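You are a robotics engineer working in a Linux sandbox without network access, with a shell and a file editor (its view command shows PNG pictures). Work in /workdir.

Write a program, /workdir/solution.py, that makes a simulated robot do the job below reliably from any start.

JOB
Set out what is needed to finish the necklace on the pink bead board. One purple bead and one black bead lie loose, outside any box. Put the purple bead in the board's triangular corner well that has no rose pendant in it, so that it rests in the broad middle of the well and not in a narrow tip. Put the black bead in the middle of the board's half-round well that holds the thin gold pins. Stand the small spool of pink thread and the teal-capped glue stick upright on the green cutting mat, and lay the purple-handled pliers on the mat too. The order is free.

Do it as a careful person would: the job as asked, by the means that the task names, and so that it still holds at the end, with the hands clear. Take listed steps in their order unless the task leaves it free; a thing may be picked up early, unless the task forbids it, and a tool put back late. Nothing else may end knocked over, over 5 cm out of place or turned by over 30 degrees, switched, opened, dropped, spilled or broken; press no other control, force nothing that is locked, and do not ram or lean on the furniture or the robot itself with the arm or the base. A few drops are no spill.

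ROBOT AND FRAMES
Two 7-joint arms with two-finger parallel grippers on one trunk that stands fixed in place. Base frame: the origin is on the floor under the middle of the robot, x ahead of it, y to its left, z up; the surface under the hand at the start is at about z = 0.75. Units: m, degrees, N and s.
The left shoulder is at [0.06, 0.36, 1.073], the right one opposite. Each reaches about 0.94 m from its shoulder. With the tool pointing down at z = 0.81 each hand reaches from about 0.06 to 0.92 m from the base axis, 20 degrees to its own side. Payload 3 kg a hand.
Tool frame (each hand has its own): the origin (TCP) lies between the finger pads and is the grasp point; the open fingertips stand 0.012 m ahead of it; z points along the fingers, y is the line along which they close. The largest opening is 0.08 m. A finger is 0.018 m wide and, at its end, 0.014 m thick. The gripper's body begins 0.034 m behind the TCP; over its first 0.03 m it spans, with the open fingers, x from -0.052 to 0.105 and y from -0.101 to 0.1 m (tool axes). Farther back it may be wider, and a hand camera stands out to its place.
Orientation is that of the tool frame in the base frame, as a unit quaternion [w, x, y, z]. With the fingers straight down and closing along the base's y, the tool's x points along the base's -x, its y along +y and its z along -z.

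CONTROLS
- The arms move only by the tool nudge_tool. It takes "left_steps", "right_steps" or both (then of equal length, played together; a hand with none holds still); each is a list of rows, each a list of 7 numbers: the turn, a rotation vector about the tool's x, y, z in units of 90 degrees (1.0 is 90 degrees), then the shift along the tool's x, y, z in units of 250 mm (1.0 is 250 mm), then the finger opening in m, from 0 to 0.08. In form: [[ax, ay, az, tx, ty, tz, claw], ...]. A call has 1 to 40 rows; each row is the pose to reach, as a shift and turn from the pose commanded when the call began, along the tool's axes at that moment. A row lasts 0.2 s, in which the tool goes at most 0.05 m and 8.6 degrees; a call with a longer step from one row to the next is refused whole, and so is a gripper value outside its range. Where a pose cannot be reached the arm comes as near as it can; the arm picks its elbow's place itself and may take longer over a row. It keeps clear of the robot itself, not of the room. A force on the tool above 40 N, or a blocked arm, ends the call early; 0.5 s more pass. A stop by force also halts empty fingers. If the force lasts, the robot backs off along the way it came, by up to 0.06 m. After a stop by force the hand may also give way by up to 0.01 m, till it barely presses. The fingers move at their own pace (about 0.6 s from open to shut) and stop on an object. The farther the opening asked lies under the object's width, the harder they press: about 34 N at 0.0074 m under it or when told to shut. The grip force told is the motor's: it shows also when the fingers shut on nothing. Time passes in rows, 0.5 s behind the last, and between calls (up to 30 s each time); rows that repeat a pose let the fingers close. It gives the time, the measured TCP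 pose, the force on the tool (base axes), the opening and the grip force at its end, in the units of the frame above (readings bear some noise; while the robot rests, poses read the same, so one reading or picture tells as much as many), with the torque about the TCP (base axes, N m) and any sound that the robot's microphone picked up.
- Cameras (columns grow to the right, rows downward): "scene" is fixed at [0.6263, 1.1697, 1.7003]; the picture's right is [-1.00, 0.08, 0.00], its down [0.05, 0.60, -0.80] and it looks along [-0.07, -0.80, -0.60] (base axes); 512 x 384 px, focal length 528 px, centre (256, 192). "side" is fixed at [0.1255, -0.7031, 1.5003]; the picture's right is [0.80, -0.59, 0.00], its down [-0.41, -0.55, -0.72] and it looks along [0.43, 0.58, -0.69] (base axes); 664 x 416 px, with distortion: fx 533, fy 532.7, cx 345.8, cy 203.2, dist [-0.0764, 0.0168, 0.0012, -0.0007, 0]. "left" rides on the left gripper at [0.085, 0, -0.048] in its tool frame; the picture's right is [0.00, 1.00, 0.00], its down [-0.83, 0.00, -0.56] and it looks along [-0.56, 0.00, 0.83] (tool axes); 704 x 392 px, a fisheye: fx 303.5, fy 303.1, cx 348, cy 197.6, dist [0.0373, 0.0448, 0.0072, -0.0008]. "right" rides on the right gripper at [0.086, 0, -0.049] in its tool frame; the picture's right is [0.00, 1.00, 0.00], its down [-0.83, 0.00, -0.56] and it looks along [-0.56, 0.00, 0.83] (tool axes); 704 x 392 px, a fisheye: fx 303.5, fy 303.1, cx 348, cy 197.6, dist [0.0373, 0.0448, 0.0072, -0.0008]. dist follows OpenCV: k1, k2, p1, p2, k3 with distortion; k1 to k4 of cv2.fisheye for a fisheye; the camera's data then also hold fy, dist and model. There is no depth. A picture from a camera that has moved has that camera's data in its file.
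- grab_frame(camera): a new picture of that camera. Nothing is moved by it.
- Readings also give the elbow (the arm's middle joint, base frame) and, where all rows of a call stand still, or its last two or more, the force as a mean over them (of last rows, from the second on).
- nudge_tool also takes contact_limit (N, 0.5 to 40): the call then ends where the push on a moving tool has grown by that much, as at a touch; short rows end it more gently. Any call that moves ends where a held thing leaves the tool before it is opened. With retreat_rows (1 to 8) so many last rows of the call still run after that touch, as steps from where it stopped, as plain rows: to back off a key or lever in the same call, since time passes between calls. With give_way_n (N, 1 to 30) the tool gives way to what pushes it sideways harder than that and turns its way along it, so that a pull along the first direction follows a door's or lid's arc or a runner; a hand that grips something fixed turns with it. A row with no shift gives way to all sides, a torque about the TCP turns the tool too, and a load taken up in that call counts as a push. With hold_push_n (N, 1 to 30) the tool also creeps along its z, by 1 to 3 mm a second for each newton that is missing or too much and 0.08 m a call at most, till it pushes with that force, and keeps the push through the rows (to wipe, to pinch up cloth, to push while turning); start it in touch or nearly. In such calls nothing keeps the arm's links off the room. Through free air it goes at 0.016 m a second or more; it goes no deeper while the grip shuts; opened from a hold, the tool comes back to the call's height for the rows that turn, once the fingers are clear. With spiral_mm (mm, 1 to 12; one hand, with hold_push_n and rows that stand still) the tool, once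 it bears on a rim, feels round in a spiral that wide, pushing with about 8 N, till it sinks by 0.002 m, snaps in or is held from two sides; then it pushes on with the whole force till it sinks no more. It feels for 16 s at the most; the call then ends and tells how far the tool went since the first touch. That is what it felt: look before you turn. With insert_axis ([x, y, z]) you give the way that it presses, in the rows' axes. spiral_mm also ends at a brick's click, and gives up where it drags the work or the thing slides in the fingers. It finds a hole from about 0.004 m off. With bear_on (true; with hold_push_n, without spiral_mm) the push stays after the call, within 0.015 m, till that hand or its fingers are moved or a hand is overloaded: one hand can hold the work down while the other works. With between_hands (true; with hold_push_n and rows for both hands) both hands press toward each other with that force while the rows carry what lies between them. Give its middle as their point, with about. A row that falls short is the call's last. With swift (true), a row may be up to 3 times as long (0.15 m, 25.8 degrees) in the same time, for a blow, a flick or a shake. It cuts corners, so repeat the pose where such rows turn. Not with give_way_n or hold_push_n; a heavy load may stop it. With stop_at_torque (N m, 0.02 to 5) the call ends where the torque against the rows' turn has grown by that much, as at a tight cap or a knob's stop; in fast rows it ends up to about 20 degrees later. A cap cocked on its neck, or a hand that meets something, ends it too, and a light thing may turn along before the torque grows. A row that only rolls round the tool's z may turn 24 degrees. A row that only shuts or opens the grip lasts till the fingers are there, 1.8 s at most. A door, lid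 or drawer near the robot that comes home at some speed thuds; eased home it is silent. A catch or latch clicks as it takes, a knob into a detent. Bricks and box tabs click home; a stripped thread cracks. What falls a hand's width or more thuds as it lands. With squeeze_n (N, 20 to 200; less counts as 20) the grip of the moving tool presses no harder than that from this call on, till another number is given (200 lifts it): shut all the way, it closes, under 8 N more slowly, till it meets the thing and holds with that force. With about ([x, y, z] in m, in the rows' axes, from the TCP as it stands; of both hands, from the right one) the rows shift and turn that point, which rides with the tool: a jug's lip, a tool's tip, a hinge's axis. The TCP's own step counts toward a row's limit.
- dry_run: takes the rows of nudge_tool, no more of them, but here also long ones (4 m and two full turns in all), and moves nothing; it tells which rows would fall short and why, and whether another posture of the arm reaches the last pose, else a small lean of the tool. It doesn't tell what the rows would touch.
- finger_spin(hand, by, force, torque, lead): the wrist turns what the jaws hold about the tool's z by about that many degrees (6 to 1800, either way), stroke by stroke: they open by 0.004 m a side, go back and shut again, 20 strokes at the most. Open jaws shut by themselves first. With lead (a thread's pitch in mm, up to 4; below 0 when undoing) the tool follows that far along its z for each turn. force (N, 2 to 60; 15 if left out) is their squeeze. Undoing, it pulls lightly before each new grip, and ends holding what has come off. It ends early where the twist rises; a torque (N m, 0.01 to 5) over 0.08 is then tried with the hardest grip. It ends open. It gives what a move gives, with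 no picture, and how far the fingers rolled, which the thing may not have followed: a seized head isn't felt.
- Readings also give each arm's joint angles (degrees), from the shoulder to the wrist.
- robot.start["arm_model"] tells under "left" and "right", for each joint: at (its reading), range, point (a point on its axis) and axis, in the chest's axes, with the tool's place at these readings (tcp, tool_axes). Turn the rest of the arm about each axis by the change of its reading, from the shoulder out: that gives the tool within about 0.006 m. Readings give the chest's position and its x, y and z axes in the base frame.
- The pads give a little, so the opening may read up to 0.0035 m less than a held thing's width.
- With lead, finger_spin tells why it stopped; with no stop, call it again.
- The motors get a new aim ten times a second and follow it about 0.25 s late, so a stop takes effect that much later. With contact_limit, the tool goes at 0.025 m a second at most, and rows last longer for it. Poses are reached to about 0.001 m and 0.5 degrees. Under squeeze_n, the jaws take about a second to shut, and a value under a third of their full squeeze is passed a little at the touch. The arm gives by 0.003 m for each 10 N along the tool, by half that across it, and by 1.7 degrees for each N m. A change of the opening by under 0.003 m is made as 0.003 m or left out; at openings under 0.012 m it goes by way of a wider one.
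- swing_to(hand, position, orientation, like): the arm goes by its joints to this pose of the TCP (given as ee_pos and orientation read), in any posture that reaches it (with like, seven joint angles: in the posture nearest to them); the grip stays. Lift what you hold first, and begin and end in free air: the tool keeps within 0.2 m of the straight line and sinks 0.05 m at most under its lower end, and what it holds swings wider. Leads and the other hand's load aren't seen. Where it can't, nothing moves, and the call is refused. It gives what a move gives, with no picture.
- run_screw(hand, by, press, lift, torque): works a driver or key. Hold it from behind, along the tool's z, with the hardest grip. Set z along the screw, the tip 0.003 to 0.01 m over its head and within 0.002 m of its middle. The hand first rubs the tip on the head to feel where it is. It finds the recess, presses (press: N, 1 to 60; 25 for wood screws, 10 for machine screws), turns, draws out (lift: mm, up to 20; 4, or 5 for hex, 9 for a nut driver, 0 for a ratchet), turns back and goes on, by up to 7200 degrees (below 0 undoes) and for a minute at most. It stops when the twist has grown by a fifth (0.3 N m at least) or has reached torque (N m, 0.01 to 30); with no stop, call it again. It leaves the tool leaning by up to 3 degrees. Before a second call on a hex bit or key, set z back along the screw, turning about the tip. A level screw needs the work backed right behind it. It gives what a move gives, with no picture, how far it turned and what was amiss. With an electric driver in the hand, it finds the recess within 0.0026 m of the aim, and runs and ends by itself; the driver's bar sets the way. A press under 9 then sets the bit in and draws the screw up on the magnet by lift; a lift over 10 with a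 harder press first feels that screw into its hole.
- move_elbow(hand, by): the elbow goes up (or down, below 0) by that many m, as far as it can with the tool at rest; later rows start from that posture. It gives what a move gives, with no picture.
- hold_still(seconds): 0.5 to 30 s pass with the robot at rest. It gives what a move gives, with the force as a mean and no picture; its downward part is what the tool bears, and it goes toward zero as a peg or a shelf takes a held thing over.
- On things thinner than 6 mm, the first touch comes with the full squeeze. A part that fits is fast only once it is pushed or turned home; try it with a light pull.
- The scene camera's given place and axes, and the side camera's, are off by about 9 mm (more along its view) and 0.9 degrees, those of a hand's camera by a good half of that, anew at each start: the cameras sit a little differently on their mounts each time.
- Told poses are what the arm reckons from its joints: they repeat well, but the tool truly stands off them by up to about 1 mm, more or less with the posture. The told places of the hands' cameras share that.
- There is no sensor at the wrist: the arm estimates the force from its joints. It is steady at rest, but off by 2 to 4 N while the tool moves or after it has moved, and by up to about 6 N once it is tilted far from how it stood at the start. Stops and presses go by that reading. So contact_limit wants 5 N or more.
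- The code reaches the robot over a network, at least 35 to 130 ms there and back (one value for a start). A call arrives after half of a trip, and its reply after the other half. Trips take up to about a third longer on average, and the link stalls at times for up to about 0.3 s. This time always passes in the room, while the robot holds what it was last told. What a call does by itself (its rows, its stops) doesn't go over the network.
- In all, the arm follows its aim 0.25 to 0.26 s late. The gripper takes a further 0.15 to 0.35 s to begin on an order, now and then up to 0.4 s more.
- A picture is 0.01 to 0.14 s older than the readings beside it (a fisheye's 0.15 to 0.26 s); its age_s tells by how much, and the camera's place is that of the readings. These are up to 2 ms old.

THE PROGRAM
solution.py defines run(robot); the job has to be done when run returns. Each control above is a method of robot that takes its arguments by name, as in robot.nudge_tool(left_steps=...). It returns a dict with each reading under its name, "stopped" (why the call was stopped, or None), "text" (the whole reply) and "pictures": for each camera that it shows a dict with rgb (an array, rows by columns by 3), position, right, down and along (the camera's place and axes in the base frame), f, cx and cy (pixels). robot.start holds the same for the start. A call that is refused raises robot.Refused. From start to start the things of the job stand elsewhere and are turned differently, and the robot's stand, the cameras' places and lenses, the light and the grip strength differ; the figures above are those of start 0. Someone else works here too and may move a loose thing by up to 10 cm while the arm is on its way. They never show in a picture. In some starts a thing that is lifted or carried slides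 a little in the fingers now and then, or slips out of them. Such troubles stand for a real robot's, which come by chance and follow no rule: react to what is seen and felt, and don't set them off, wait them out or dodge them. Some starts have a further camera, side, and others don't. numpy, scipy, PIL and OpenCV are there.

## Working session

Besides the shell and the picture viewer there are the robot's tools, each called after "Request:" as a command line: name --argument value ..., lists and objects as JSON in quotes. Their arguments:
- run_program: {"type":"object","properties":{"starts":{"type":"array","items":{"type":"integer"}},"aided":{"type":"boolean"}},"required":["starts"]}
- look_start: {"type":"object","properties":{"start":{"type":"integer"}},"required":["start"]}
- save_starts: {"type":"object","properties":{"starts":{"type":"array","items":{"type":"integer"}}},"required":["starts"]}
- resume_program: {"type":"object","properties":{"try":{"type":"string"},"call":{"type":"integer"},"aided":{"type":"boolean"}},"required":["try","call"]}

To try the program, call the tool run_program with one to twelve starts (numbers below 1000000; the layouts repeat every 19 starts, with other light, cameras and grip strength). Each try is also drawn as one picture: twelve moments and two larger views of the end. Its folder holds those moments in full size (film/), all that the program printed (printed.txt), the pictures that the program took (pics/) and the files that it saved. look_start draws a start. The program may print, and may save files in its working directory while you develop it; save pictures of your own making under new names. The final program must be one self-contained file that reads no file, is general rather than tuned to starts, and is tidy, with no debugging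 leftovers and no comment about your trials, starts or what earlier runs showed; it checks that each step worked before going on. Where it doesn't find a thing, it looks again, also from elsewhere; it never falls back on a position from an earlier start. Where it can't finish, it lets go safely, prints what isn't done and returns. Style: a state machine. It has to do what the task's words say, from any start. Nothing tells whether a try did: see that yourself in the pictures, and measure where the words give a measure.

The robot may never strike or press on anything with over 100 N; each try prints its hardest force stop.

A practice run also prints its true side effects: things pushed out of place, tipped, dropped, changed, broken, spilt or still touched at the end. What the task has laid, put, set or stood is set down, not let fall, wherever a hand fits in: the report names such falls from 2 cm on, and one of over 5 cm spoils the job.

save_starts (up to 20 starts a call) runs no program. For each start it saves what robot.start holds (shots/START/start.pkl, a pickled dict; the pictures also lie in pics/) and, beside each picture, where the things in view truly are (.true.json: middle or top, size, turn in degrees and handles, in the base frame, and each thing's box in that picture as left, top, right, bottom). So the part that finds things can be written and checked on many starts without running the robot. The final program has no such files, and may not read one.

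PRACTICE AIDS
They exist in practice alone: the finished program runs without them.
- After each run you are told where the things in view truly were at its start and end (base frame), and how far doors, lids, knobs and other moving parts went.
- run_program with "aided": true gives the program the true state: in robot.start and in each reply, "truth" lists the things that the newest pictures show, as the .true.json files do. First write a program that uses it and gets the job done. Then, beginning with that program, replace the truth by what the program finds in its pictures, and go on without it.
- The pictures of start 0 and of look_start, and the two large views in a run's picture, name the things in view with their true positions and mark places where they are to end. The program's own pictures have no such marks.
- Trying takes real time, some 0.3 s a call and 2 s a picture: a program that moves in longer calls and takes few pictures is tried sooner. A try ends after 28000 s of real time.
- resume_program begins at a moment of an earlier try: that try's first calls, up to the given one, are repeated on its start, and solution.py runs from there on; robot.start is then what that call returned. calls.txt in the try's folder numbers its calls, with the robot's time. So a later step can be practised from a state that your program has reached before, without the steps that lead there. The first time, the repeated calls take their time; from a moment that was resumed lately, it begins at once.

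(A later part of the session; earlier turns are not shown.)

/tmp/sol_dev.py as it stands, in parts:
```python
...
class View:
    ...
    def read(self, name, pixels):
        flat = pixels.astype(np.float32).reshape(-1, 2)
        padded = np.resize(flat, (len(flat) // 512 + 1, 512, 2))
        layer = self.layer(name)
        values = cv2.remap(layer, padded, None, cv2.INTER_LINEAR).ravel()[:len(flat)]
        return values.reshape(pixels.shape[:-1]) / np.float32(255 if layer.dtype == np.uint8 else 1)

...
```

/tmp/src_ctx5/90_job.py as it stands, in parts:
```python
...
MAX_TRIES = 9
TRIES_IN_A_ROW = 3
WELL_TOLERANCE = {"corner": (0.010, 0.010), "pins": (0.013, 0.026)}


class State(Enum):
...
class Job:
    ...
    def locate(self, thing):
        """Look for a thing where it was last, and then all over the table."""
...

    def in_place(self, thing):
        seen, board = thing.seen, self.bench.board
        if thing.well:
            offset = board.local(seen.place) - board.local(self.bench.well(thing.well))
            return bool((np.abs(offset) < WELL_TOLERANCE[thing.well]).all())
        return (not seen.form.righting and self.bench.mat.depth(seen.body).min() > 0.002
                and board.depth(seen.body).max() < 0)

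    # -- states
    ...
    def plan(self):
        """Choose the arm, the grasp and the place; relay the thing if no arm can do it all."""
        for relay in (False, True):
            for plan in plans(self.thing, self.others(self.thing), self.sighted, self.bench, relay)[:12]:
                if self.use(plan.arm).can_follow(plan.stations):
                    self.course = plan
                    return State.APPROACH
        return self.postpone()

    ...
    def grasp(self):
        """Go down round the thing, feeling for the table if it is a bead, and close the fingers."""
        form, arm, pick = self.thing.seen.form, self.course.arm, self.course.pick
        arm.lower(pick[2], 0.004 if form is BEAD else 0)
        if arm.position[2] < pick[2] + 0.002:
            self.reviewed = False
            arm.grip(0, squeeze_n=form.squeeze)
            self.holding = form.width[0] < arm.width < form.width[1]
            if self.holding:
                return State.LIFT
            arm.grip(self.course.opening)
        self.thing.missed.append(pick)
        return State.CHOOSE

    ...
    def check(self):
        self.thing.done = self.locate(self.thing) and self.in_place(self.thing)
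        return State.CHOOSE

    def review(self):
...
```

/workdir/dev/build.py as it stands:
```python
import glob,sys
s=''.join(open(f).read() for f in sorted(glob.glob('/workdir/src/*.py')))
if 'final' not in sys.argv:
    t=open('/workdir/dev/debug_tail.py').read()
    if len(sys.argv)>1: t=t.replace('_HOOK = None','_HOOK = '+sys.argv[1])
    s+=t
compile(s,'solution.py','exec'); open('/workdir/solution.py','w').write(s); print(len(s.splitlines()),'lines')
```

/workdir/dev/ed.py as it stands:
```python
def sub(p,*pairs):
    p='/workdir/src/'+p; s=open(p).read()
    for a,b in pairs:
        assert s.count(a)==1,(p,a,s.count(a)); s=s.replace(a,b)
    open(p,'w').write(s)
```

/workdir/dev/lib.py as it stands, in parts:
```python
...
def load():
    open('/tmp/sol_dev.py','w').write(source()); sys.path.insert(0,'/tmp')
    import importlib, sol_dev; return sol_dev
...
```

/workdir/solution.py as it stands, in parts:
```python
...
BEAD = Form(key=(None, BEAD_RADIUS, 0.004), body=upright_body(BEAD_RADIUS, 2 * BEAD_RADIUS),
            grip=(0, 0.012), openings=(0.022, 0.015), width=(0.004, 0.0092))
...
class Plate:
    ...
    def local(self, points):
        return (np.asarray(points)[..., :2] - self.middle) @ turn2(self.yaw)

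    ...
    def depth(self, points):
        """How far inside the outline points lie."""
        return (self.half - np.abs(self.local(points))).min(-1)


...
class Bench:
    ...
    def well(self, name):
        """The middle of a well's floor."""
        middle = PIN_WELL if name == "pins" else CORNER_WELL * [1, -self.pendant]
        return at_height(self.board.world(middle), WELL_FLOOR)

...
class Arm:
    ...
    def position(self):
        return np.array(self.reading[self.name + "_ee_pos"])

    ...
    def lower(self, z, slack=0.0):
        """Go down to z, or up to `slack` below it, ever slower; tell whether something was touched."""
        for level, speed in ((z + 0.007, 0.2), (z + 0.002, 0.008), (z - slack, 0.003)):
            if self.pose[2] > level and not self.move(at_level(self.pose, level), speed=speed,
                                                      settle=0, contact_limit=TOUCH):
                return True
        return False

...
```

Request:
run_program --starts '[1006,1007,1008,1009,1010,1011,1012]'

```text
start 1006: the program ran to its end; ended at 364 s after 183 calls; force stops 0; side effects: none; picture: runs/019_start1006/film.png
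truly, at the start (base frame, m): 8 mm purple pearl bead middle [0.46, 0.114, 0.754], turned -169.0 degrees; bead board corner well top [0.644, 0.008, 0.755], turned -90.0 degrees; 8 mm black pearl bead middle [0.585, -0.225, 0.754], turned -136.0 degrees; bead board pin well top [0.713, 0.092, 0.755], turned -90.0 degrees; thread spool middle [0.427, 0.226, 0.771], turned -21.0 degrees; cutting mat middle [0.768, 0.1, 0.751], turned -90.0 degrees; glue stick middle [0.46, 0.3, 0.79], turned -90.0 degrees; pliers middle [0.409, -0.351, 0.758], turned 168.0 degrees; glue stick cap middle [0.46, 0.3, 0.831], turned -90.0 degrees; rose pendant middle [0.63, 0.165, 0.769], turned -90.0 degrees; beading line spool middle [0.721, 0.316, 0.773], turned -90.0 degrees; 4 mm gold ring lid middle [0.769, 0.241, 0.767], turned to -0.0 degrees (shut 0.0, open 105.0); 4 mm silver ring lid middle [0.769, 0.273, 0.767], turned to -0.0 degrees (shut 0.0, open 105.0); 5 mm gold ring lid middle [0.79, 0.24, 0.767], turned to -0.0 degrees (shut 0.0, open 105.0); 5 mm silver ring lid middle [0.79, 0.274, 0.767], turned to -0.0 degrees (shut 0.0, open 105.0); bead design board middle [0.766, 0.093, 0.759], turned -90.0 degrees
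truly, at the end (base frame, m): 8 mm purple pearl bead middle [0.643, 0.007, 0.759], turned -109.0 degrees; bead board corner well top [0.644, 0.008, 0.755], turned -90.0 degrees; 8 mm black pearl bead middle [0.715, 0.091, 0.759], turned -40.0 degrees; bead board pin well top [0.713, 0.092, 0.755], turned -90.0 degrees; thread spool middle [0.581, 0.231, 0.774], turned -21.0 degrees; cutting mat middle [0.768, 0.1, 0.751], turned -90.0 degrees; glue stick middle [0.591, 0.371, 0.793], turned -90.0 degrees; pliers middle [0.631, -0.098, 0.761], turned 135.0 degrees; glue stick cap middle [0.591, 0.371, 0.834], turned -90.0 degrees; kitchen scale tare button middle [0.609, -0.746, 0.769], slid to -0.0 (shut 0.0, open 0.002); teaspoon middle [0.64, -0.5, 0.757], turned -5.0 degrees; microfibre cloth middle [0.658, 0.633, 0.753], its own corners [[0.553, 0.731, 0.754], [0.558, 0.534, 0.753], [0.756, 0.538, 0.753], [0.752, 0.735, 0.754]], 100% lying open; ruler middle [0.7, -0.43, 0.751], turned 2.0 degrees
truly, parts that move: 4 mm gold ring lid turns from 0 (shut) to 105 (open) degrees: -0 at the start, -0 to -0 on the way, -0 at the end; 4 mm silver ring lid turns from 0 (shut) to 105 (open) degrees: -0 at the start, -0 to -0 on the way, -0 at the end; 5 mm gold ring lid turns from 0 (shut) to 105 (open) degrees: -0 at the start, -0 to -0 on the way, -0 at the end; 5 mm silver ring lid turns from 0 (shut) to 105 (open) degrees: -0 at the start, -0 to -0 on the way, -0 at the end; bead organiser lid turns from 0 (shut) to 110 (open) degrees: -0 at the start, -0 to -0 on the way, -0 at the end; kitchen scale tare button slides from 0 (shut) to 2 (open) mm: -0 at the start, -0 to -0 on the way, -0 at the end; 6 mm gold ring lid turns from 0 (shut) to 105 (open) degrees: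 -0 at the start, -0 to -0 on the way, -0 at the end; 6 mm silver ring lid turns from 0 (shut) to 105 (open) degrees: -0 at the start, -0 to -0 on the way, -0 at the end

start 1007: the program ran to its end; ended at 477 s after 231 calls; force stops 0; side effects: none; picture: runs/019_start1007/film.png
truly, at the start (base frame, m): 8 mm purple pearl bead middle [0.353, -0.181, 0.754], turned -4.0 degrees; bead board corner well top [0.644, -0.042, 0.755], turned -90.0 degrees; bead board pin well top [0.713, 0.043, 0.755], turned -90.0 degrees; thread spool middle [0.296, 0.18, 0.771], turned 97.0 degrees; cutting mat middle [0.768, 0.05, 0.751], turned -90.0 degrees; glue stick middle [0.46, 0.25, 0.79], turned -90.0 degrees; pliers middle [0.37, -0.067, 0.758], turned 119.0 degrees; glue stick cap middle [0.46, 0.25, 0.831], turned -90.0 degrees; rose pendant middle [0.63, 0.116, 0.769], turned -90.0 degrees; beading line spool middle [0.721, 0.266, 0.773], turned -90.0 degrees; bead organiser lid middle [0.81, -0.217, 0.777], turned to -0.0 degrees (shut 0.0, open 110.0); bead organiser box middle [0.81, -0.218, 0.764], turned -89.0 degrees; 4 mm silver ring lid middle [0.769, 0.223, 0.767], turned to -0.0 degrees (shut 0.0, open 105.0); 4 mm gold ring lid middle [0.769, 0.191, 0.767], turned to -0.0 degrees (shut 0.0, open 105.0); 5 mm silver ring lid middle [0.789, 0.224, 0.767], turned to -0.0 degrees (shut 0.0, open 105.0); 5 mm gold ring lid middle [0.79, 0.19, 0.767], turned to -0.0 degrees (shut 0.0, open 105.0)
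truly, at the end (base frame, m): bead board corner well top [0.644, -0.042, 0.755], turned -90.0 degrees; bead board pin well top [0.713, 0.043, 0.755], turned -90.0 degrees; thread spool middle [0.571, 0.08, 0.774], turned 103.0 degrees; cutting mat middle [0.768, 0.05, 0.751], turned -90.0 degrees; glue stick middle [0.581, 0.229, 0.793], turned -90.0 degrees; pliers middle [0.617, -0.142, 0.761], turned 122.0 degrees; teaspoon middle [0.64, -0.55, 0.757], turned -5.0 degrees; microfibre cloth middle [0.658, 0.583, 0.753], its own corners [[0.553, 0.681, 0.754], [0.557, 0.484, 0.753], [0.756, 0.488, 0.753], [0.751, 0.685, 0.754]], 100% lying open; gift box middle [0.64, 0.75, 0.764], turned -84.0 degrees; glue stick cap middle [0.581, 0.229, 0.834], turned -90.0 degrees; ruler middle [0.7, -0.48, 0.751], turned 2.0 degrees
truly, parts that move: bead organiser lid turns from 0 (shut) to 110 (open) degrees: -0 at the start, -0 to -0 on the way, -0 at the end; 4 mm silver ring lid turns from 0 (shut) to 105 (open) degrees: -0 at the start, -0 to -0 on the way, -0 at the end; 4 mm gold ring lid turns from 0 (shut) to 105 (open) degrees: -0 at the start, -0 to -0 on the way, -0 at the end; 5 mm silver ring lid turns from 0 (shut) to 105 (open) degrees: -0 at the start, -0 to -0 on the way, -0 at the end; 5 mm gold ring lid turns from 0 (shut) to 105 (open) degrees: -0 at the start, -0 to -0 on the way, -0 at the end; kitchen scale tare button slides from 0 (shut) to 2 (open) mm: -0 at the start, -0 to -0 on the way, -0 at the end; 6 mm gold ring lid turns from 0 (shut) to 105 (open) degrees: -0 at the start, -0 to -0 on the way, -0 at the end; 6 mm silver ring lid turns from 0 (shut) to 105 (open) degrees: -0 at the start, -0 to -0 on the way, -0 at the end

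start 1008: the program ran to its end; ended at 342 s after 181 calls; force stops 0; side effects: none; picture: runs/019_start1008/film.png
truly, at the start (base frame, m): 8 mm purple pearl bead middle [0.47, 0.159, 0.754], turned -85.0 degrees; bead board corner well top [0.694, 0.008, 0.755], turned -90.0 degrees; 8 mm black pearl bead middle [0.4, -0.039, 0.754], turned -33.0 degrees; bead board pin well top [0.763, 0.093, 0.755], turned -90.0 degrees; thread spool middle [0.448, 0.066, 0.771], turned 145.0 degrees; cutting mat middle [0.818, 0.1, 0.751], turned -90.0 degrees; glue stick middle [0.51, 0.3, 0.79], turned -90.0 degrees; pliers middle [0.383, -0.237, 0.758], turned 124.0 degrees; glue stick cap middle [0.51, 0.3, 0.831], turned -90.0 degrees; bead organiser lid middle [0.86, -0.167, 0.777], turned to -0.0 degrees (shut 0.0, open 110.0); bead organiser box middle [0.86, -0.168, 0.764], turned -89.0 degrees; rose pendant middle [0.68, 0.166, 0.769], turned -90.0 degrees; bead design board middle [0.816, 0.093, 0.759], turned -90.0 degrees; tray of white pearls middle [0.843, 0.075, 0.761], turned -99.0 degrees; beading line spool middle [0.771, 0.316, 0.773], turned -90.0 degrees; ruler middle [0.75, -0.43, 0.751], turned 2.0 degrees
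truly, at the end (base frame, m): bead board corner well top [0.694, 0.008, 0.755], turned -90.0 degrees; bead board pin well top [0.763, 0.093, 0.755], turned -90.0 degrees; thread spool middle [0.619, 0.13, 0.774], turned 144.0 degrees; cutting mat middle [0.818, 0.1, 0.751], turned -90.0 degrees; glue stick middle [0.631, 0.33, 0.793], turned -90.0 degrees; pliers middle [0.704, -0.129, 0.761], turned 31.0 degrees; glue stick cap middle [0.631, 0.33, 0.834], turned -90.0 degrees; teaspoon middle [0.69, -0.5, 0.757], turned -5.0 degrees; microfibre cloth middle [0.708, 0.633, 0.753], its own corners [[0.603, 0.731, 0.754], [0.607, 0.534, 0.753], [0.806, 0.538, 0.753], [0.801, 0.735, 0.754]], 100% lying open
truly, parts that move: bead organiser lid turns from 0 (shut) to 110 (open) degrees: -0 at the start, -0 to -0 on the way, -0 at the end; 4 mm gold ring lid turns from 0 (shut) to 105 (open) degrees: -0 at the start, -0 to -0 on the way, -0 at the end; kitchen scale tare button slides from 0 (shut) to 2 (open) mm: -0 at the start, -0 to -0 on the way, -0 at the end; 5 mm gold ring lid turns from 0 (shut) to 105 (open) degrees: -0 at the start, -0 to -0 on the way, -0 at the end; 4 mm silver ring lid turns from 0 (shut) to 105 (open) degrees: -0 at the start, -0 to -0 on the way, -0 at the end; 6 mm gold ring lid turns from 0 (shut) to 105 (open) degrees: -0 at the start, -0 to -0 on the way, -0 at the end; 5 mm silver ring lid turns from 0 (shut) to 105 (open) degrees: -0 at the start, -0 to -0 on the way, -0 at the end; 6 mm silver ring lid turns from 0 (shut) to 105 (open) degrees: -0 at the start, -0 to -0 on the way, -0 at the end

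start 1009: the program ran to its end; ended at 406 s after 188 calls; force stops 0; side effects: none; picture: runs/019_start1009/film.png
truly, at the start (base frame, m): 8 mm purple pearl bead middle [0.374, -0.001, 0.754], turned -60.0 degrees; bead board corner well top [0.644, -0.042, 0.755], turned -90.0 degrees; 8 mm black pearl bead middle [0.449, -0.071, 0.754], turned -33.0 degrees; bead board pin well top [0.713, 0.042, 0.755], turned -90.0 degrees; thread spool middle [0.418, -0.006, 0.771], turned -89.0 degrees; cutting mat middle [0.768, 0.05, 0.751], turned -90.0 degrees; glue stick middle [0.46, 0.25, 0.79], turned -90.0 degrees; pliers middle [0.39, -0.309, 0.758], turned -76.0 degrees; glue stick cap middle [0.46, 0.25, 0.831], turned -90.0 degrees; rose pendant middle [0.63, 0.115, 0.769], turned -90.0 degrees; beading line spool middle [0.721, 0.266, 0.773], turned -90.0 degrees; 4 mm gold ring lid middle [0.769, 0.191, 0.767], turned to -0.0 degrees (shut 0.0, open 105.0); 4 mm silver ring lid middle [0.769, 0.223, 0.767], turned to -0.0 degrees (shut 0.0, open 105.0); 5 mm gold ring lid middle [0.79, 0.19, 0.767], turned to -0.0 degrees (shut 0.0, open 105.0); 5 mm silver ring lid middle [0.79, 0.224, 0.767], turned to -0.0 degrees (shut 0.0, open 105.0); 6 mm gold ring lid middle [0.81, 0.19, 0.767], turned to -0.0 degrees (shut 0.0, open 105.0)
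truly, at the end (base frame, m): bead board corner well top [0.644, -0.042, 0.755], turned -90.0 degrees; bead board pin well top [0.713, 0.042, 0.755], turned -90.0 degrees; thread spool middle [0.572, 0.081, 0.774], turned -90.0 degrees; cutting mat middle [0.768, 0.05, 0.751], turned -90.0 degrees; glue stick middle [0.582, 0.229, 0.793], turned -90.0 degrees; pliers middle [0.653, -0.18, 0.761], turned 29.0 degrees; microfibre cloth middle [0.658, 0.583, 0.753], its own corners [[0.553, 0.681, 0.754], [0.558, 0.484, 0.753], [0.756, 0.488, 0.753], [0.752, 0.685, 0.754]], 100% lying open; teaspoon middle [0.64, -0.55, 0.757], turned -5.0 degrees; kitchen scale tare button middle [0.609, -0.796, 0.769], slid to -0.0 (shut 0.0, open 0.002); gift box middle [0.64, 0.75, 0.764], turned -84.0 degrees; glue stick cap middle [0.582, 0.229, 0.834], turned -90.0 degrees; ruler middle [0.7, -0.48, 0.751], turned 2.0 degrees
truly, parts that move: 4 mm gold ring lid turns from 0 (shut) to 105 (open) degrees: -0 at the start, -0 to -0 on the way, -0 at the end; 4 mm silver ring lid turns from 0 (shut) to 105 (open) degrees: -0 at the start, -0 to -0 on the way, -0 at the end; 5 mm gold ring lid turns from 0 (shut) to 105 (open) degrees: -0 at the start, -0 to -0 on the way, -0 at the end; 5 mm silver ring lid turns from 0 (shut) to 105 (open) degrees: -0 at the start, -0 to -0 on the way, -0 at the end; 6 mm gold ring lid turns from 0 (shut) to 105 (open) degrees: -0 at the start, -0 to -0 on the way, -0 at the end; bead organiser lid turns from 0 (shut) to 110 (open) degrees: -0 at the start, -0 to -0 on the way, -0 at the end; kitchen scale tare button slides from 0 (shut) to 2 (open) mm: -0 at the start, -0 to -0 on the way, -0 at the end; 6 mm silver ring lid turns from 0 (shut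) to 105 (open) degrees: -0 at the start, -0 to -0 on the way, -0 at the end

start 1010: the program ran to its end; ended at 376 s after 190 calls; force stops 0; side effects: none; picture: runs/019_start1010/film.png
truly, at the start (base frame, m): 8 mm purple pearl bead middle [0.525, -0.151, 0.754], turned -108.0 degrees; bead board corner well top [0.694, -0.042, 0.755], turned -90.0 degrees; 8 mm black pearl bead middle [0.633, -0.283, 0.754], turned -78.0 degrees; bead board pin well top [0.763, 0.042, 0.755], turned -90.0 degrees; thread spool middle [0.567, 0.057, 0.771], turned 4.0 degrees; cutting mat middle [0.818, 0.05, 0.751], turned -90.0 degrees; glue stick middle [0.51, 0.25, 0.79], turned -90.0 degrees; pliers middle [0.713, -0.356, 0.758], turned 80.0 degrees; glue stick cap middle [0.51, 0.25, 0.831], turned -90.0 degrees; rose pendant middle [0.68, 0.115, 0.769], turned -90.0 degrees; beading line spool middle [0.771, 0.266, 0.773], turned -90.0 degrees; 4 mm gold ring lid middle [0.819, 0.191, 0.767], turned to -0.0 degrees (shut 0.0, open 105.0); 4 mm silver ring lid middle [0.819, 0.223, 0.767], turned to -0.0 degrees (shut 0.0, open 105.0); bead design board middle [0.816, 0.043, 0.759], turned -90.0 degrees; 5 mm gold ring lid middle [0.84, 0.19, 0.767], turned to -0.0 degrees (shut 0.0, open 105.0); 5 mm silver ring lid middle [0.84, 0.224, 0.767], turned to -0.0 degrees (shut 0.0, open 105.0)
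truly, at the end (base frame, m): bead board corner well top [0.694, -0.042, 0.755], turned -90.0 degrees; bead board pin well top [0.763, 0.043, 0.755], turned -90.0 degrees; thread spool middle [0.62, 0.079, 0.774], turned 3.0 degrees; cutting mat middle [0.818, 0.05, 0.751], turned -90.0 degrees; glue stick middle [0.63, 0.272, 0.793], turned -90.0 degrees; pliers middle [0.724, -0.156, 0.761], turned 16.0 degrees; glue stick cap middle [0.63, 0.272, 0.834], turned -90.0 degrees; microfibre cloth middle [0.708, 0.583, 0.753], its own corners [[0.603, 0.681, 0.754], [0.608, 0.484, 0.753], [0.806, 0.488, 0.753], [0.802, 0.685, 0.754]], 100% lying open; teaspoon middle [0.69, -0.55, 0.757], turned -5.0 degrees
truly, parts that move: 4 mm gold ring lid turns from 0 (shut) to 105 (open) degrees: -0 at the start, -0 to -0 on the way, -0 at the end; 4 mm silver ring lid turns from 0 (shut) to 105 (open) degrees: -0 at the start, -0 to -0 on the way, -0 at the end; 5 mm gold ring lid turns from 0 (shut) to 105 (open) degrees: -0 at the start, -0 to -0 on the way, -0 at the end; 5 mm silver ring lid turns from 0 (shut) to 105 (open) degrees: -0 at the start, -0 to -0 on the way, -0 at the end; bead organiser lid turns from 0 (shut) to 110 (open) degrees: -0 at the start, -0 to -0 on the way, -0 at the end; 6 mm gold ring lid turns from 0 (shut) to 105 (open) degrees: -0 at the start, -0 to -0 on the way, -0 at the end; 6 mm silver ring lid turns from 0 (shut) to 105 (open) degrees: -0 at the start, -0 to -0 on the way, -0 at the end; 7 mm gold ring lid turns from 0 (shut) to 105 (open) degrees: -0 at the start, -0 to -0 on the way, -0 at the end

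start 1011: the program ran to its end; ended at 346 s after 180 calls; force stops 0; side effects: none; picture: runs/019_start1011/film.png
truly, at the start (base frame, m): 8 mm purple pearl bead middle [0.444, -0.183, 0.754], turned -90.0 degrees; bead board corner well top [0.744, 0.008, 0.755], turned -90.0 degrees; 8 mm black pearl bead middle [0.49, -0.035, 0.754], turned 99.0 degrees; bead board pin well top [0.813, 0.092, 0.755], turned -90.0 degrees; thread spool middle [0.624, 0.081, 0.771], turned 102.0 degrees; cutting mat middle [0.868, 0.1, 0.751], turned -90.0 degrees; glue stick middle [0.56, 0.3, 0.79], turned -90.0 degrees; pliers middle [0.664, -0.289, 0.758], turned -157.0 degrees; glue stick cap middle [0.56, 0.3, 0.831], turned -90.0 degrees; rose pendant middle [0.73, 0.165, 0.769], turned -90.0 degrees; beading line spool middle [0.821, 0.316, 0.773], turned -90.0 degrees; 4 mm gold ring lid middle [0.869, 0.241, 0.767], turned to -0.0 degrees (shut 0.0, open 105.0); 4 mm silver ring lid middle [0.869, 0.273, 0.767], turned to -0.0 degrees (shut 0.0, open 105.0); 5 mm gold ring lid middle [0.89, 0.24, 0.767], turned to -0.0 degrees (shut 0.0, open 105.0); 5 mm silver ring lid middle [0.89, 0.274, 0.767], turned to -0.0 degrees (shut 0.0, open 105.0); bead design board middle [0.866, 0.093, 0.759], turned -90.0 degrees
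truly, at the end (base frame, m): bead board corner well top [0.744, 0.008, 0.755], turned -90.0 degrees; bead board pin well top [0.813, 0.092, 0.755], turned -90.0 degrees; thread spool middle [0.67, 0.18, 0.774], turned 102.0 degrees; cutting mat middle [0.868, 0.1, 0.751], turned -90.0 degrees; glue stick middle [0.682, 0.33, 0.793], turned -90.0 degrees; pliers middle [0.73, -0.109, 0.761], turned 135.0 degrees; glue stick cap middle [0.682, 0.33, 0.834], turned -90.0 degrees
truly, parts that move: 4 mm gold ring lid turns from 0 (shut) to 105 (open) degrees: -0 at the start, -0 to -0 on the way, -0 at the end; 4 mm silver ring lid turns from 0 (shut) to 105 (open) degrees: -0 at the start, -0 to -0 on the way, -0 at the end; 5 mm gold ring lid turns from 0 (shut) to 105 (open) degrees: -0 at the start, -0 to -0 on the way, -0 at the end; 5 mm silver ring lid turns from 0 (shut) to 105 (open) degrees: -0 at the start, -0 to -0 on the way, -0 at the end; bead organiser lid turns from 0 (shut) to 110 (open) degrees: -0 at the start, -0 to -0 on the way, -0 at the end; kitchen scale tare button slides from 0 (shut) to 2 (open) mm: -0 at the start, -0 to -0 on the way, -0 at the end; 6 mm gold ring lid turns from 0 (shut) to 105 (open) degrees: -0 at the start, -0 to -0 on the way, -0 at the end; 6 mm silver ring lid turns from 0 (shut) to 105 (open) degrees: -0 at the start, -0 to -0 on the way, -0 at the end

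start 1012: the program ran to its end; ended at 385 s after 192 calls; force stops 0; side effects: none; picture: runs/019_start1012/film.png
truly, at the start (base frame, m): 8 mm purple pearl bead middle [0.336, -0.068, 0.754], turned -112.0 degrees; bead board corner well top [0.644, 0.008, 0.755], turned -90.0 degrees; 8 mm black pearl bead middle [0.503, -0.327, 0.754], turned -48.0 degrees; bead board pin well top [0.713, 0.092, 0.755], turned -90.0 degrees; thread spool middle [0.364, 0.156, 0.771], turned 66.0 degrees; cutting mat middle [0.768, 0.1, 0.751], turned -90.0 degrees; glue stick middle [0.46, 0.3, 0.79], turned -90.0 degrees; pliers middle [0.34, -0.262, 0.758], turned 30.0 degrees; glue stick cap middle [0.46, 0.3, 0.831], turned -90.0 degrees; rose pendant middle [0.63, 0.165, 0.769], turned -90.0 degrees; beading line spool middle [0.721, 0.316, 0.773], turned -90.0 degrees; 4 mm gold ring lid middle [0.769, 0.241, 0.767], turned to -0.0 degrees (shut 0.0, open 105.0); 4 mm silver ring lid middle [0.769, 0.273, 0.767], turned to -0.0 degrees (shut 0.0, open 105.0); 5 mm gold ring lid middle [0.79, 0.24, 0.767], turned to -0.0 degrees (shut 0.0, open 105.0); 5 mm silver ring lid middle [0.79, 0.274, 0.767], turned to -0.0 degrees (shut 0.0, open 105.0); 6 mm gold ring lid middle [0.81, 0.24, 0.767], turned to -0.0 degrees (shut 0.0, open 105.0)
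truly, at the end (base frame, m): bead board corner well top [0.644, 0.008, 0.755], turned -90.0 degrees; bead board pin well top [0.713, 0.092, 0.755], turned -90.0 degrees; thread spool middle [0.569, 0.13, 0.774], turned 66.0 degrees; cutting mat middle [0.768, 0.1, 0.751], turned -90.0 degrees; glue stick middle [0.582, 0.281, 0.793], turned -91.0 degrees; pliers middle [0.66, -0.127, 0.761], turned 30.0 degrees; glue stick cap middle [0.582, 0.281, 0.834], turned -91.0 degrees; kitchen scale tare button middle [0.609, -0.746, 0.769], slid to -0.0 (shut 0.0, open 0.002); teaspoon middle [0.64, -0.5, 0.757], turned -5.0 degrees; microfibre cloth middle [0.658, 0.633, 0.753], its own corners [[0.553, 0.731, 0.754], [0.558, 0.534, 0.753], [0.756, 0.538, 0.753], [0.752, 0.735, 0.754]], 100% lying open; ruler middle [0.7, -0.43, 0.751], turned 2.0 degrees
truly, parts that move: 4 mm gold ring lid turns from 0 (shut) to 105 (open) degrees: -0 at the start, -0 to -0 on the way, -0 at the end; 4 mm silver ring lid turns from 0 (shut) to 105 (open) degrees: -0 at the start, -0 to -0 on the way, -0 at the end; 5 mm gold ring lid turns from 0 (shut) to 105 (open) degrees: -0 at the start, -0 to -0 on the way, -0 at the end; 5 mm silver ring lid turns from 0 (shut) to 105 (open) degrees: -0 at the start, -0 to -0 on the way, -0 at the end; 6 mm gold ring lid turns from 0 (shut) to 105 (open) degrees: -0 at the start, -0 to -0 on the way, -0 at the end; bead organiser lid turns from 0 (shut) to 110 (open) degrees: -0 at the start, -0 to -0 on the way, -0 at the end; kitchen scale tare button slides from 0 (shut) to 2 (open) mm: -0 at the start, -0 to -0 on the way, -0 at the end; 6 mm silver ring lid turns from 0 (shut) to 105 (open) degrees: -0 at the start, -0 to -0 on the way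, -0 at the end
```

```bash
cd /workdir; for d in runs/019_*; do echo "$d: printed=[$(cat $d/printed.txt)] pics=$(( $(ls $d/pics | wc -l) / 2 ))"; done; python dev/wells.py 019
```

```text
runs/019_start1006: printed=[] pics=55
runs/019_start1007: printed=[] pics=65
runs/019_start1008: printed=[] pics=55
runs/019_start1009: printed=[] pics=55
runs/019_start1010: printed=[] pics=60
runs/019_start1011: printed=[] pics=55
runs/019_start1012: printed=[] pics=60
start1006 corner [0.644, 0.005] off [-0.6, -0.0] pins [0.713, 0.091] off [1.9, -1.4]
start1007 corner [0.645, -0.042] off [0.0, 0.8] pins [0.714, 0.043] off [12.1, -3.1]
start1008 corner [0.695, 0.008] off [0.8, -0.9] pins [0.764, 0.093] off [1.1, -0.4]
start1009 corner [0.643, -0.043] off [-0.3, 1.6] pins [0.712, 0.043] off [1.6, -0.5]
start1010 corner [0.694, -0.044] off [0.6, -0.6] pins [0.763, 0.041] off [6.4, 2.9]
start1011 corner [0.743, 0.006] off [0.0, 2.6] pins [0.812, 0.092] off [1.5, -3.2]
start1012 corner [0.644, 0.006] off [0.2, -1.4] pins [0.712, 0.091] off [-3.3, -1.4]
```

View /workdir/view/t.png

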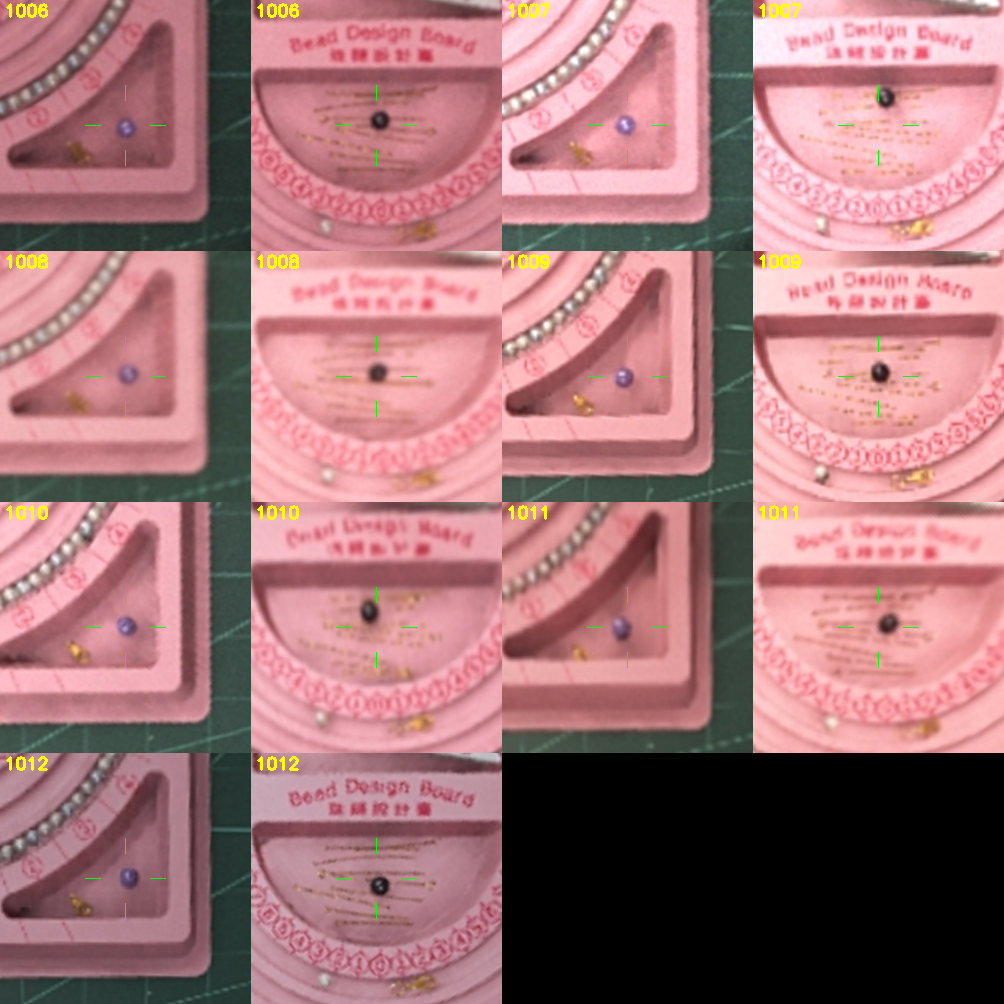

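```bash
cd /workdir && python - <<'E'
import json,glob
f=sorted(glob.glob('shots/*/pics/*scene*.true.json'))[0]
T=json.load(open(f)); T=T if isinstance(T,list) else T.get('things',T)
for t in T:
    if 'well' in t['name']: print(t)
E
for r in 013 014 015 016 017; do for d in runs/${r}_start*; do python - "$d" <<'E'
import sys,re
L=open(sys.argv[1]+'/log.txt').read().split('\n')
plan=None
for i,l in enumerate(L):
    if l.startswith('PLAN black'):
        for m in L[i:i+6]:
            if m.startswith('  plan'): plan=m
    if l.startswith('CHECK black') and plan:
        for m in L[i:i+16]:
            if 'spot black' in m:
                g=re.search(r'put \[(.*?)\].*goal \[(.*?)\]',plan); s=re.search(r'\[(.*?)\]',m)
                if s:
                    put=eval(g[1]); goal=eval(g[2]); p=eval(s[1]); pk=eval(re.search(r'pick \[(.*?)\]',plan)[1])
                    if goal[2]>0.754: print(sys.argv[1][5:],plan.split()[1][0],'pick',pk[2:],'put',put[2:],'off',[round(1000*(p[k]-goal[k]),1) for k in (0,1)])
                break
E
done; done
```

```text
{'name': 'bead board corner well', 'top': [0.644, -0.042, 0.755], 'size': [0.022, 0.022], 'yaw': -90.0}
{'name': 'bead board pin well', 'top': [0.713, 0.042, 0.755], 'size': [0.06, 0.03], 'yaw': -90.0}
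013_start40 r pick (0.7624, 30.0, 0.0) put (0.771, 0.0, 7.0) off [3.9, -1.8]
013_start41 r pick (0.7624, 90.0, 0.0) put (0.7723, 15.0, 14.0) off [-6.7, -0.8]
013_start43 r pick (0.7624, -15.0, 0.0) put (0.7723, 15.0, 14.0) off [0.6, 0.1]
013_start44 r pick (0.7624, 30.0, 0.0) put (0.7718, 15.0, 14.0) off [1.9, -1.9]
014_start45 r pick (0.7624, -30.0, 0.0) put (0.771, 0.0, 7.0) off [-1.8, -0.9]
016_start45 r pick (0.7624, -30.0, 0.0) put (0.771, 0.0, 7.0) off [0.9, -0.2]
016_start46 r pick (0.7624, 75.0, 0.0) put (0.7724, 180.0, -21.0) off [-5.8, 0.3]
016_start47 l pick (0.7624, -45.0, 0.0) put (0.7723, -15.0, 14.0) off [12.1, -0.5]
016_start48 l pick (0.7624, 15.0, 0.0) put (0.77, 15.0, 0.0) off [2.1, -3.5]
016_start49 r pick (0.7624, 30.0, 0.0) put (0.7718, 15.0, 14.0) off [1.8, -0.9]
016_start50 r pick (0.7624, 30.0, 0.0) put (0.7723, 15.0, 14.0) off [-6.8, 2.1]
016_start51 r pick (0.7624, 0.0, 0.0) put (0.77, 0.0, 0.0) off [-1.4, 2.2]
017_start47 l pick (0.7624, -45.0, 0.0) put (0.7723, -15.0, 14.0) off [2.0, -3.8]
017_start52 r pick (0.7624, 15.0, 0.0) put (0.7723, 15.0, 14.0) off [-1.7, -1.1]
017_start53 l pick (0.7624, -45.0, 0.0) put (0.7718, 0.0, 14.0) off [-1.3, 0.8]
017_start54 l pick (0.7624, -60.0, 0.0) put (0.77, 0.0, 0.0) off [-0.7, 1.6]
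017_start55 r pick (0.7624, 15.0, 0.0) put (0.7723, 15.0, 14.0) off [-1.6, 0.8]
017_start56 r pick (0.7624, 90.0, 0.0) put (0.7724, 180.0, -21.0) off [-1.0, -4.1]
017_start57 r pick (0.7624, 15.0, 0.0) put (0.771, 15.0, 7.0) off [1.6, 0.5]Traceback (most recent call last):
  File "<stdin>", line 2, in <module>
FileNotFoundError: [Errno 2] No such file or directory: 'runs/015_start45/log.txt'
```

```bash
cd /workdir && tail -75 runs/019_start1007/calls.txt | head -50 | tr '\n' ';'; echo; grep -n "^SET_DOWN black" -A12 runs/017_start57/log.txt | cut -c1-170 | tail -16; grep -n "plan " runs/017_start57/log.txt | tail -2 | cut -c1-220
```

```text
157 335.9 s nudge_tool;158 336.0 s grab_frame;159 339.0 s nudge_tool;160 339.0 s grab_frame;161 341.9 s dry_run;162 344.7 s nudge_tool;163 344.7 s grab_frame;164 346.6 s nudge_tool;165 349.1 s nudge_tool;166 350.4 s nudge_tool;167 353.1 s nudge_tool;168 355.3 s nudge_tool;169 356.7 s nudge_tool;170 362.1 s nudge_tool;171 362.9 s nudge_tool;172 364.2 s nudge_tool;173 366.5 s nudge_tool;174 368.0 s nudge_tool;175 369.8 s nudge_tool;176 371.8 s nudge_tool;177 373.9 s nudge_tool;178 374.0 s grab_frame;179 377.0 s nudge_tool;180 377.1 s grab_frame;181 377.4 s grab_frame;182 380.4 s nudge_tool;183 380.4 s grab_frame;184 381.7 s dry_run;185 384.0 s nudge_tool;186 384.1 s grab_frame;187 385.9 s nudge_tool;188 388.5 s nudge_tool;189 389.9 s nudge_tool;190 391.6 s nudge_tool;191 394.0 s nudge_tool;192 395.4 s nudge_tool;193 399.8 s nudge_tool;194 404.6 s nudge_tool;195 405.9 s nudge_tool;196 407.3 s nudge_tool;197 410.0 s nudge_tool;198 411.6 s nudge_tool;199 413.6 s nudge_tool;200 415.7 s nudge_tool;201 420.0 s nudge_tool;202 424.0 s nudge_tool;203 424.1 s grab_frame;204 425.5 s nudge_tool;205 428.4 s nudge_tool;206 428.5 s grab_frame;
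349-      inhand black bead [-0.0, -0.1, 11.5] tilt 4
350-   #170 t=344.6 r n=5 [0.45, -0.3189, 0.7655] w 0.0152 F [-2.9, -0.5, -0.7] J [-10, 19, 10, 153, -27, 8, 26]   
--
397:SET_DOWN black bead
398-      truth 8 mm black pearl bead [0.713, 0.041, 0.769] yaw -130.0 tilt 14
399-   #191 t=381.9 r n=1 [0.712, 0.0411, 0.7774] w 0.0064 F [-0.7, -1.3, 0.6] J [21, 59, 14, 72, -21, 43, 28] guard  
400-      inhand black bead [0.1, -0.4, 8.5] tilt 14
401-      truth 8 mm black pearl bead [0.713, 0.041, 0.764] yaw -130.0 tilt 14
402-   #192 t=383.2 r n=4 [0.7122, 0.0412, 0.7723] w 0.0064 F [-1.5, -0.8, 0.5] J [21, 60, 14, 72, -21, 43, 27] guard  
403-      inhand black bead [0.3, -0.4, 8.3] tilt 14
404-      truth 8 mm black pearl bead [0.713, 0.041, 0.761] yaw -130.0 tilt 14
405-   #193 t=385.9 r n=12 [0.7119, 0.0411, 0.7699] w 0.0064 F [-0.4, -0.2, 1.3] J [21, 60, 14, 72, -21, 42, 27] guard stopped in row 11 (right hand): the force on the to
406-      inhand black bead [0.1, -0.4, 9.0] tilt 14
407-   #194 t=387.5 r n=5 [0.7119, 0.0411, 0.77] w 0.0064 F [-0.4, 0.0, 0.9] J [21, 60, 14, 72, -21, 42, 27]   
408-      inhand black bead [0.1, -0.4, 9.1] tilt 14
409-      truth 8 mm black pearl bead [0.714, 0.041, 0.759] yaw -142.0 tilt 19
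315:  plan right pick [0.698, -0.2676, 0.7654, 0.0, 0.0] put [0.45, -0.32, 0.7654, 0.0, 0.0] level 0.7804 open 0.022 goal [0.45, -0.32, 0.75] 0 cost 9.1
371:  plan right pick [0.4505, -0.3197, 0.7624, 15.0, 0.0] put [0.7113, 0.0406, 0.771, 15.0, 7.0] level 0.795 open 0.022 goal [0.7123, 0.0409, 0.755] 0.0 cost 10.6
```

```bash
cd /workdir && cp solution.py /workdir/dev/final_v1.py && python - <<'E'
import sys; sys.path.insert(0,'dev')
from ed import sub
sub('90_job.py',
('''WELL_TOLERANCE = {"corner": (0.010, 0.010), "pins": (0.013, 0.026)}
''','''WELL_TOLERANCE = {"corner": (0.010, 0.010), "pins": (0.013, 0.026)}
WELL_CENTRED = 0.65             # share of the tolerance within which a bead is left alone
'''),
('''    def in_place(self, thing):
        seen, board = thing.seen, self.bench.board
        if thing.well:
            offset = board.local(seen.place) - board.local(self.bench.well(thing.well))
            return bool((np.abs(offset) < WELL_TOLERANCE[thing.well]).all())
        return (not seen.form.righting and self.bench.mat.depth(seen.body).min() > 0.002
                and board.depth(seen.body).max() < 0)
''','''    def off_centre(self, bead):
        """How far a bead lies from the middle of its well, as a share of the tolerance."""
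        board = self.bench.board
        offset = board.local(bead.seen.place) - board.local(self.bench.well(bead.well))
        return float((np.abs(offset) / WELL_TOLERANCE[bead.well]).max())

    def in_place(self, thing):
        if thing.well:
            return self.off_centre(thing) < 1
        body = thing.seen.body
        return (not thing.seen.form.righting and self.bench.mat.depth(body).min() > 0.002
                and self.bench.board.depth(body).max() < 0)
'''),
('''        for relay in (False, True):
''','''        for relay in (False,) if self.thing.done else (False, True):
'''),
('''        arm.lower(pick[2], 0.004 if form is BEAD else 0)
        if arm.position[2] < pick[2] + 0.002:
            self.reviewed = False
''','''        self.thing.done = self.reviewed = False
        arm.lower(pick[2], 0.004 if form is BEAD else 0)
        if arm.position[2] < pick[2] + 0.002:
'''),
('''        self.thing.done = self.locate(self.thing) and self.in_place(self.thing)
        return State.CHOOSE
''','''        """See that the thing is in its place; a bead that has rolled is centred again."""
        thing = self.thing
        thing.done = self.locate(thing) and self.in_place(thing)
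        rolled = thing.done and thing.well and self.off_centre(thing) > WELL_CENTRED
        if rolled and thing.tries < MAX_TRIES - TRIES_IN_A_ROW:
            thing.tries += 1
            return State.PLAN
        return State.CHOOSE
'''))
E
grep -n "offset" -B8 -A8 dev/debug_tail.py | head -70
```

```text
87-        if h and key not in _done:
88-            _done.add(key); _p("  HOOK", h)
89-            if h[0] == "drop":
90-                k = max(2, int(h[1] * len(c.path))); arm.move(*c.path[1:k])
91-                if len(h) > 2:
92-                    q = arm.pose + [0, 0, 0.012, 0, h[2]]; arm.move(q, speed=.05)
93-                arm.grip(0.06 if "bead" not in self.thing.name else 0.02); arm.move(arm.pose + [0, 0, 0.06 if "bead" not in self.thing.name else .01, 0, 0]); arm.grip(0)
94-                self.still_held(); return State.CHOOSE
95:            if h[0] == "offset":
96-                c.put[:2] += h[1:3]; c.path[-1, :2] += h[1:3]; c.put[2] += h[3]
97-        return _carry(self)
98-    Job.carry = _carry2
```

```bash
cd /workdir/dev && python build.py '{"black":("offset",0.0105,0.0,0.0)}'
```

```text
1669 lines
```

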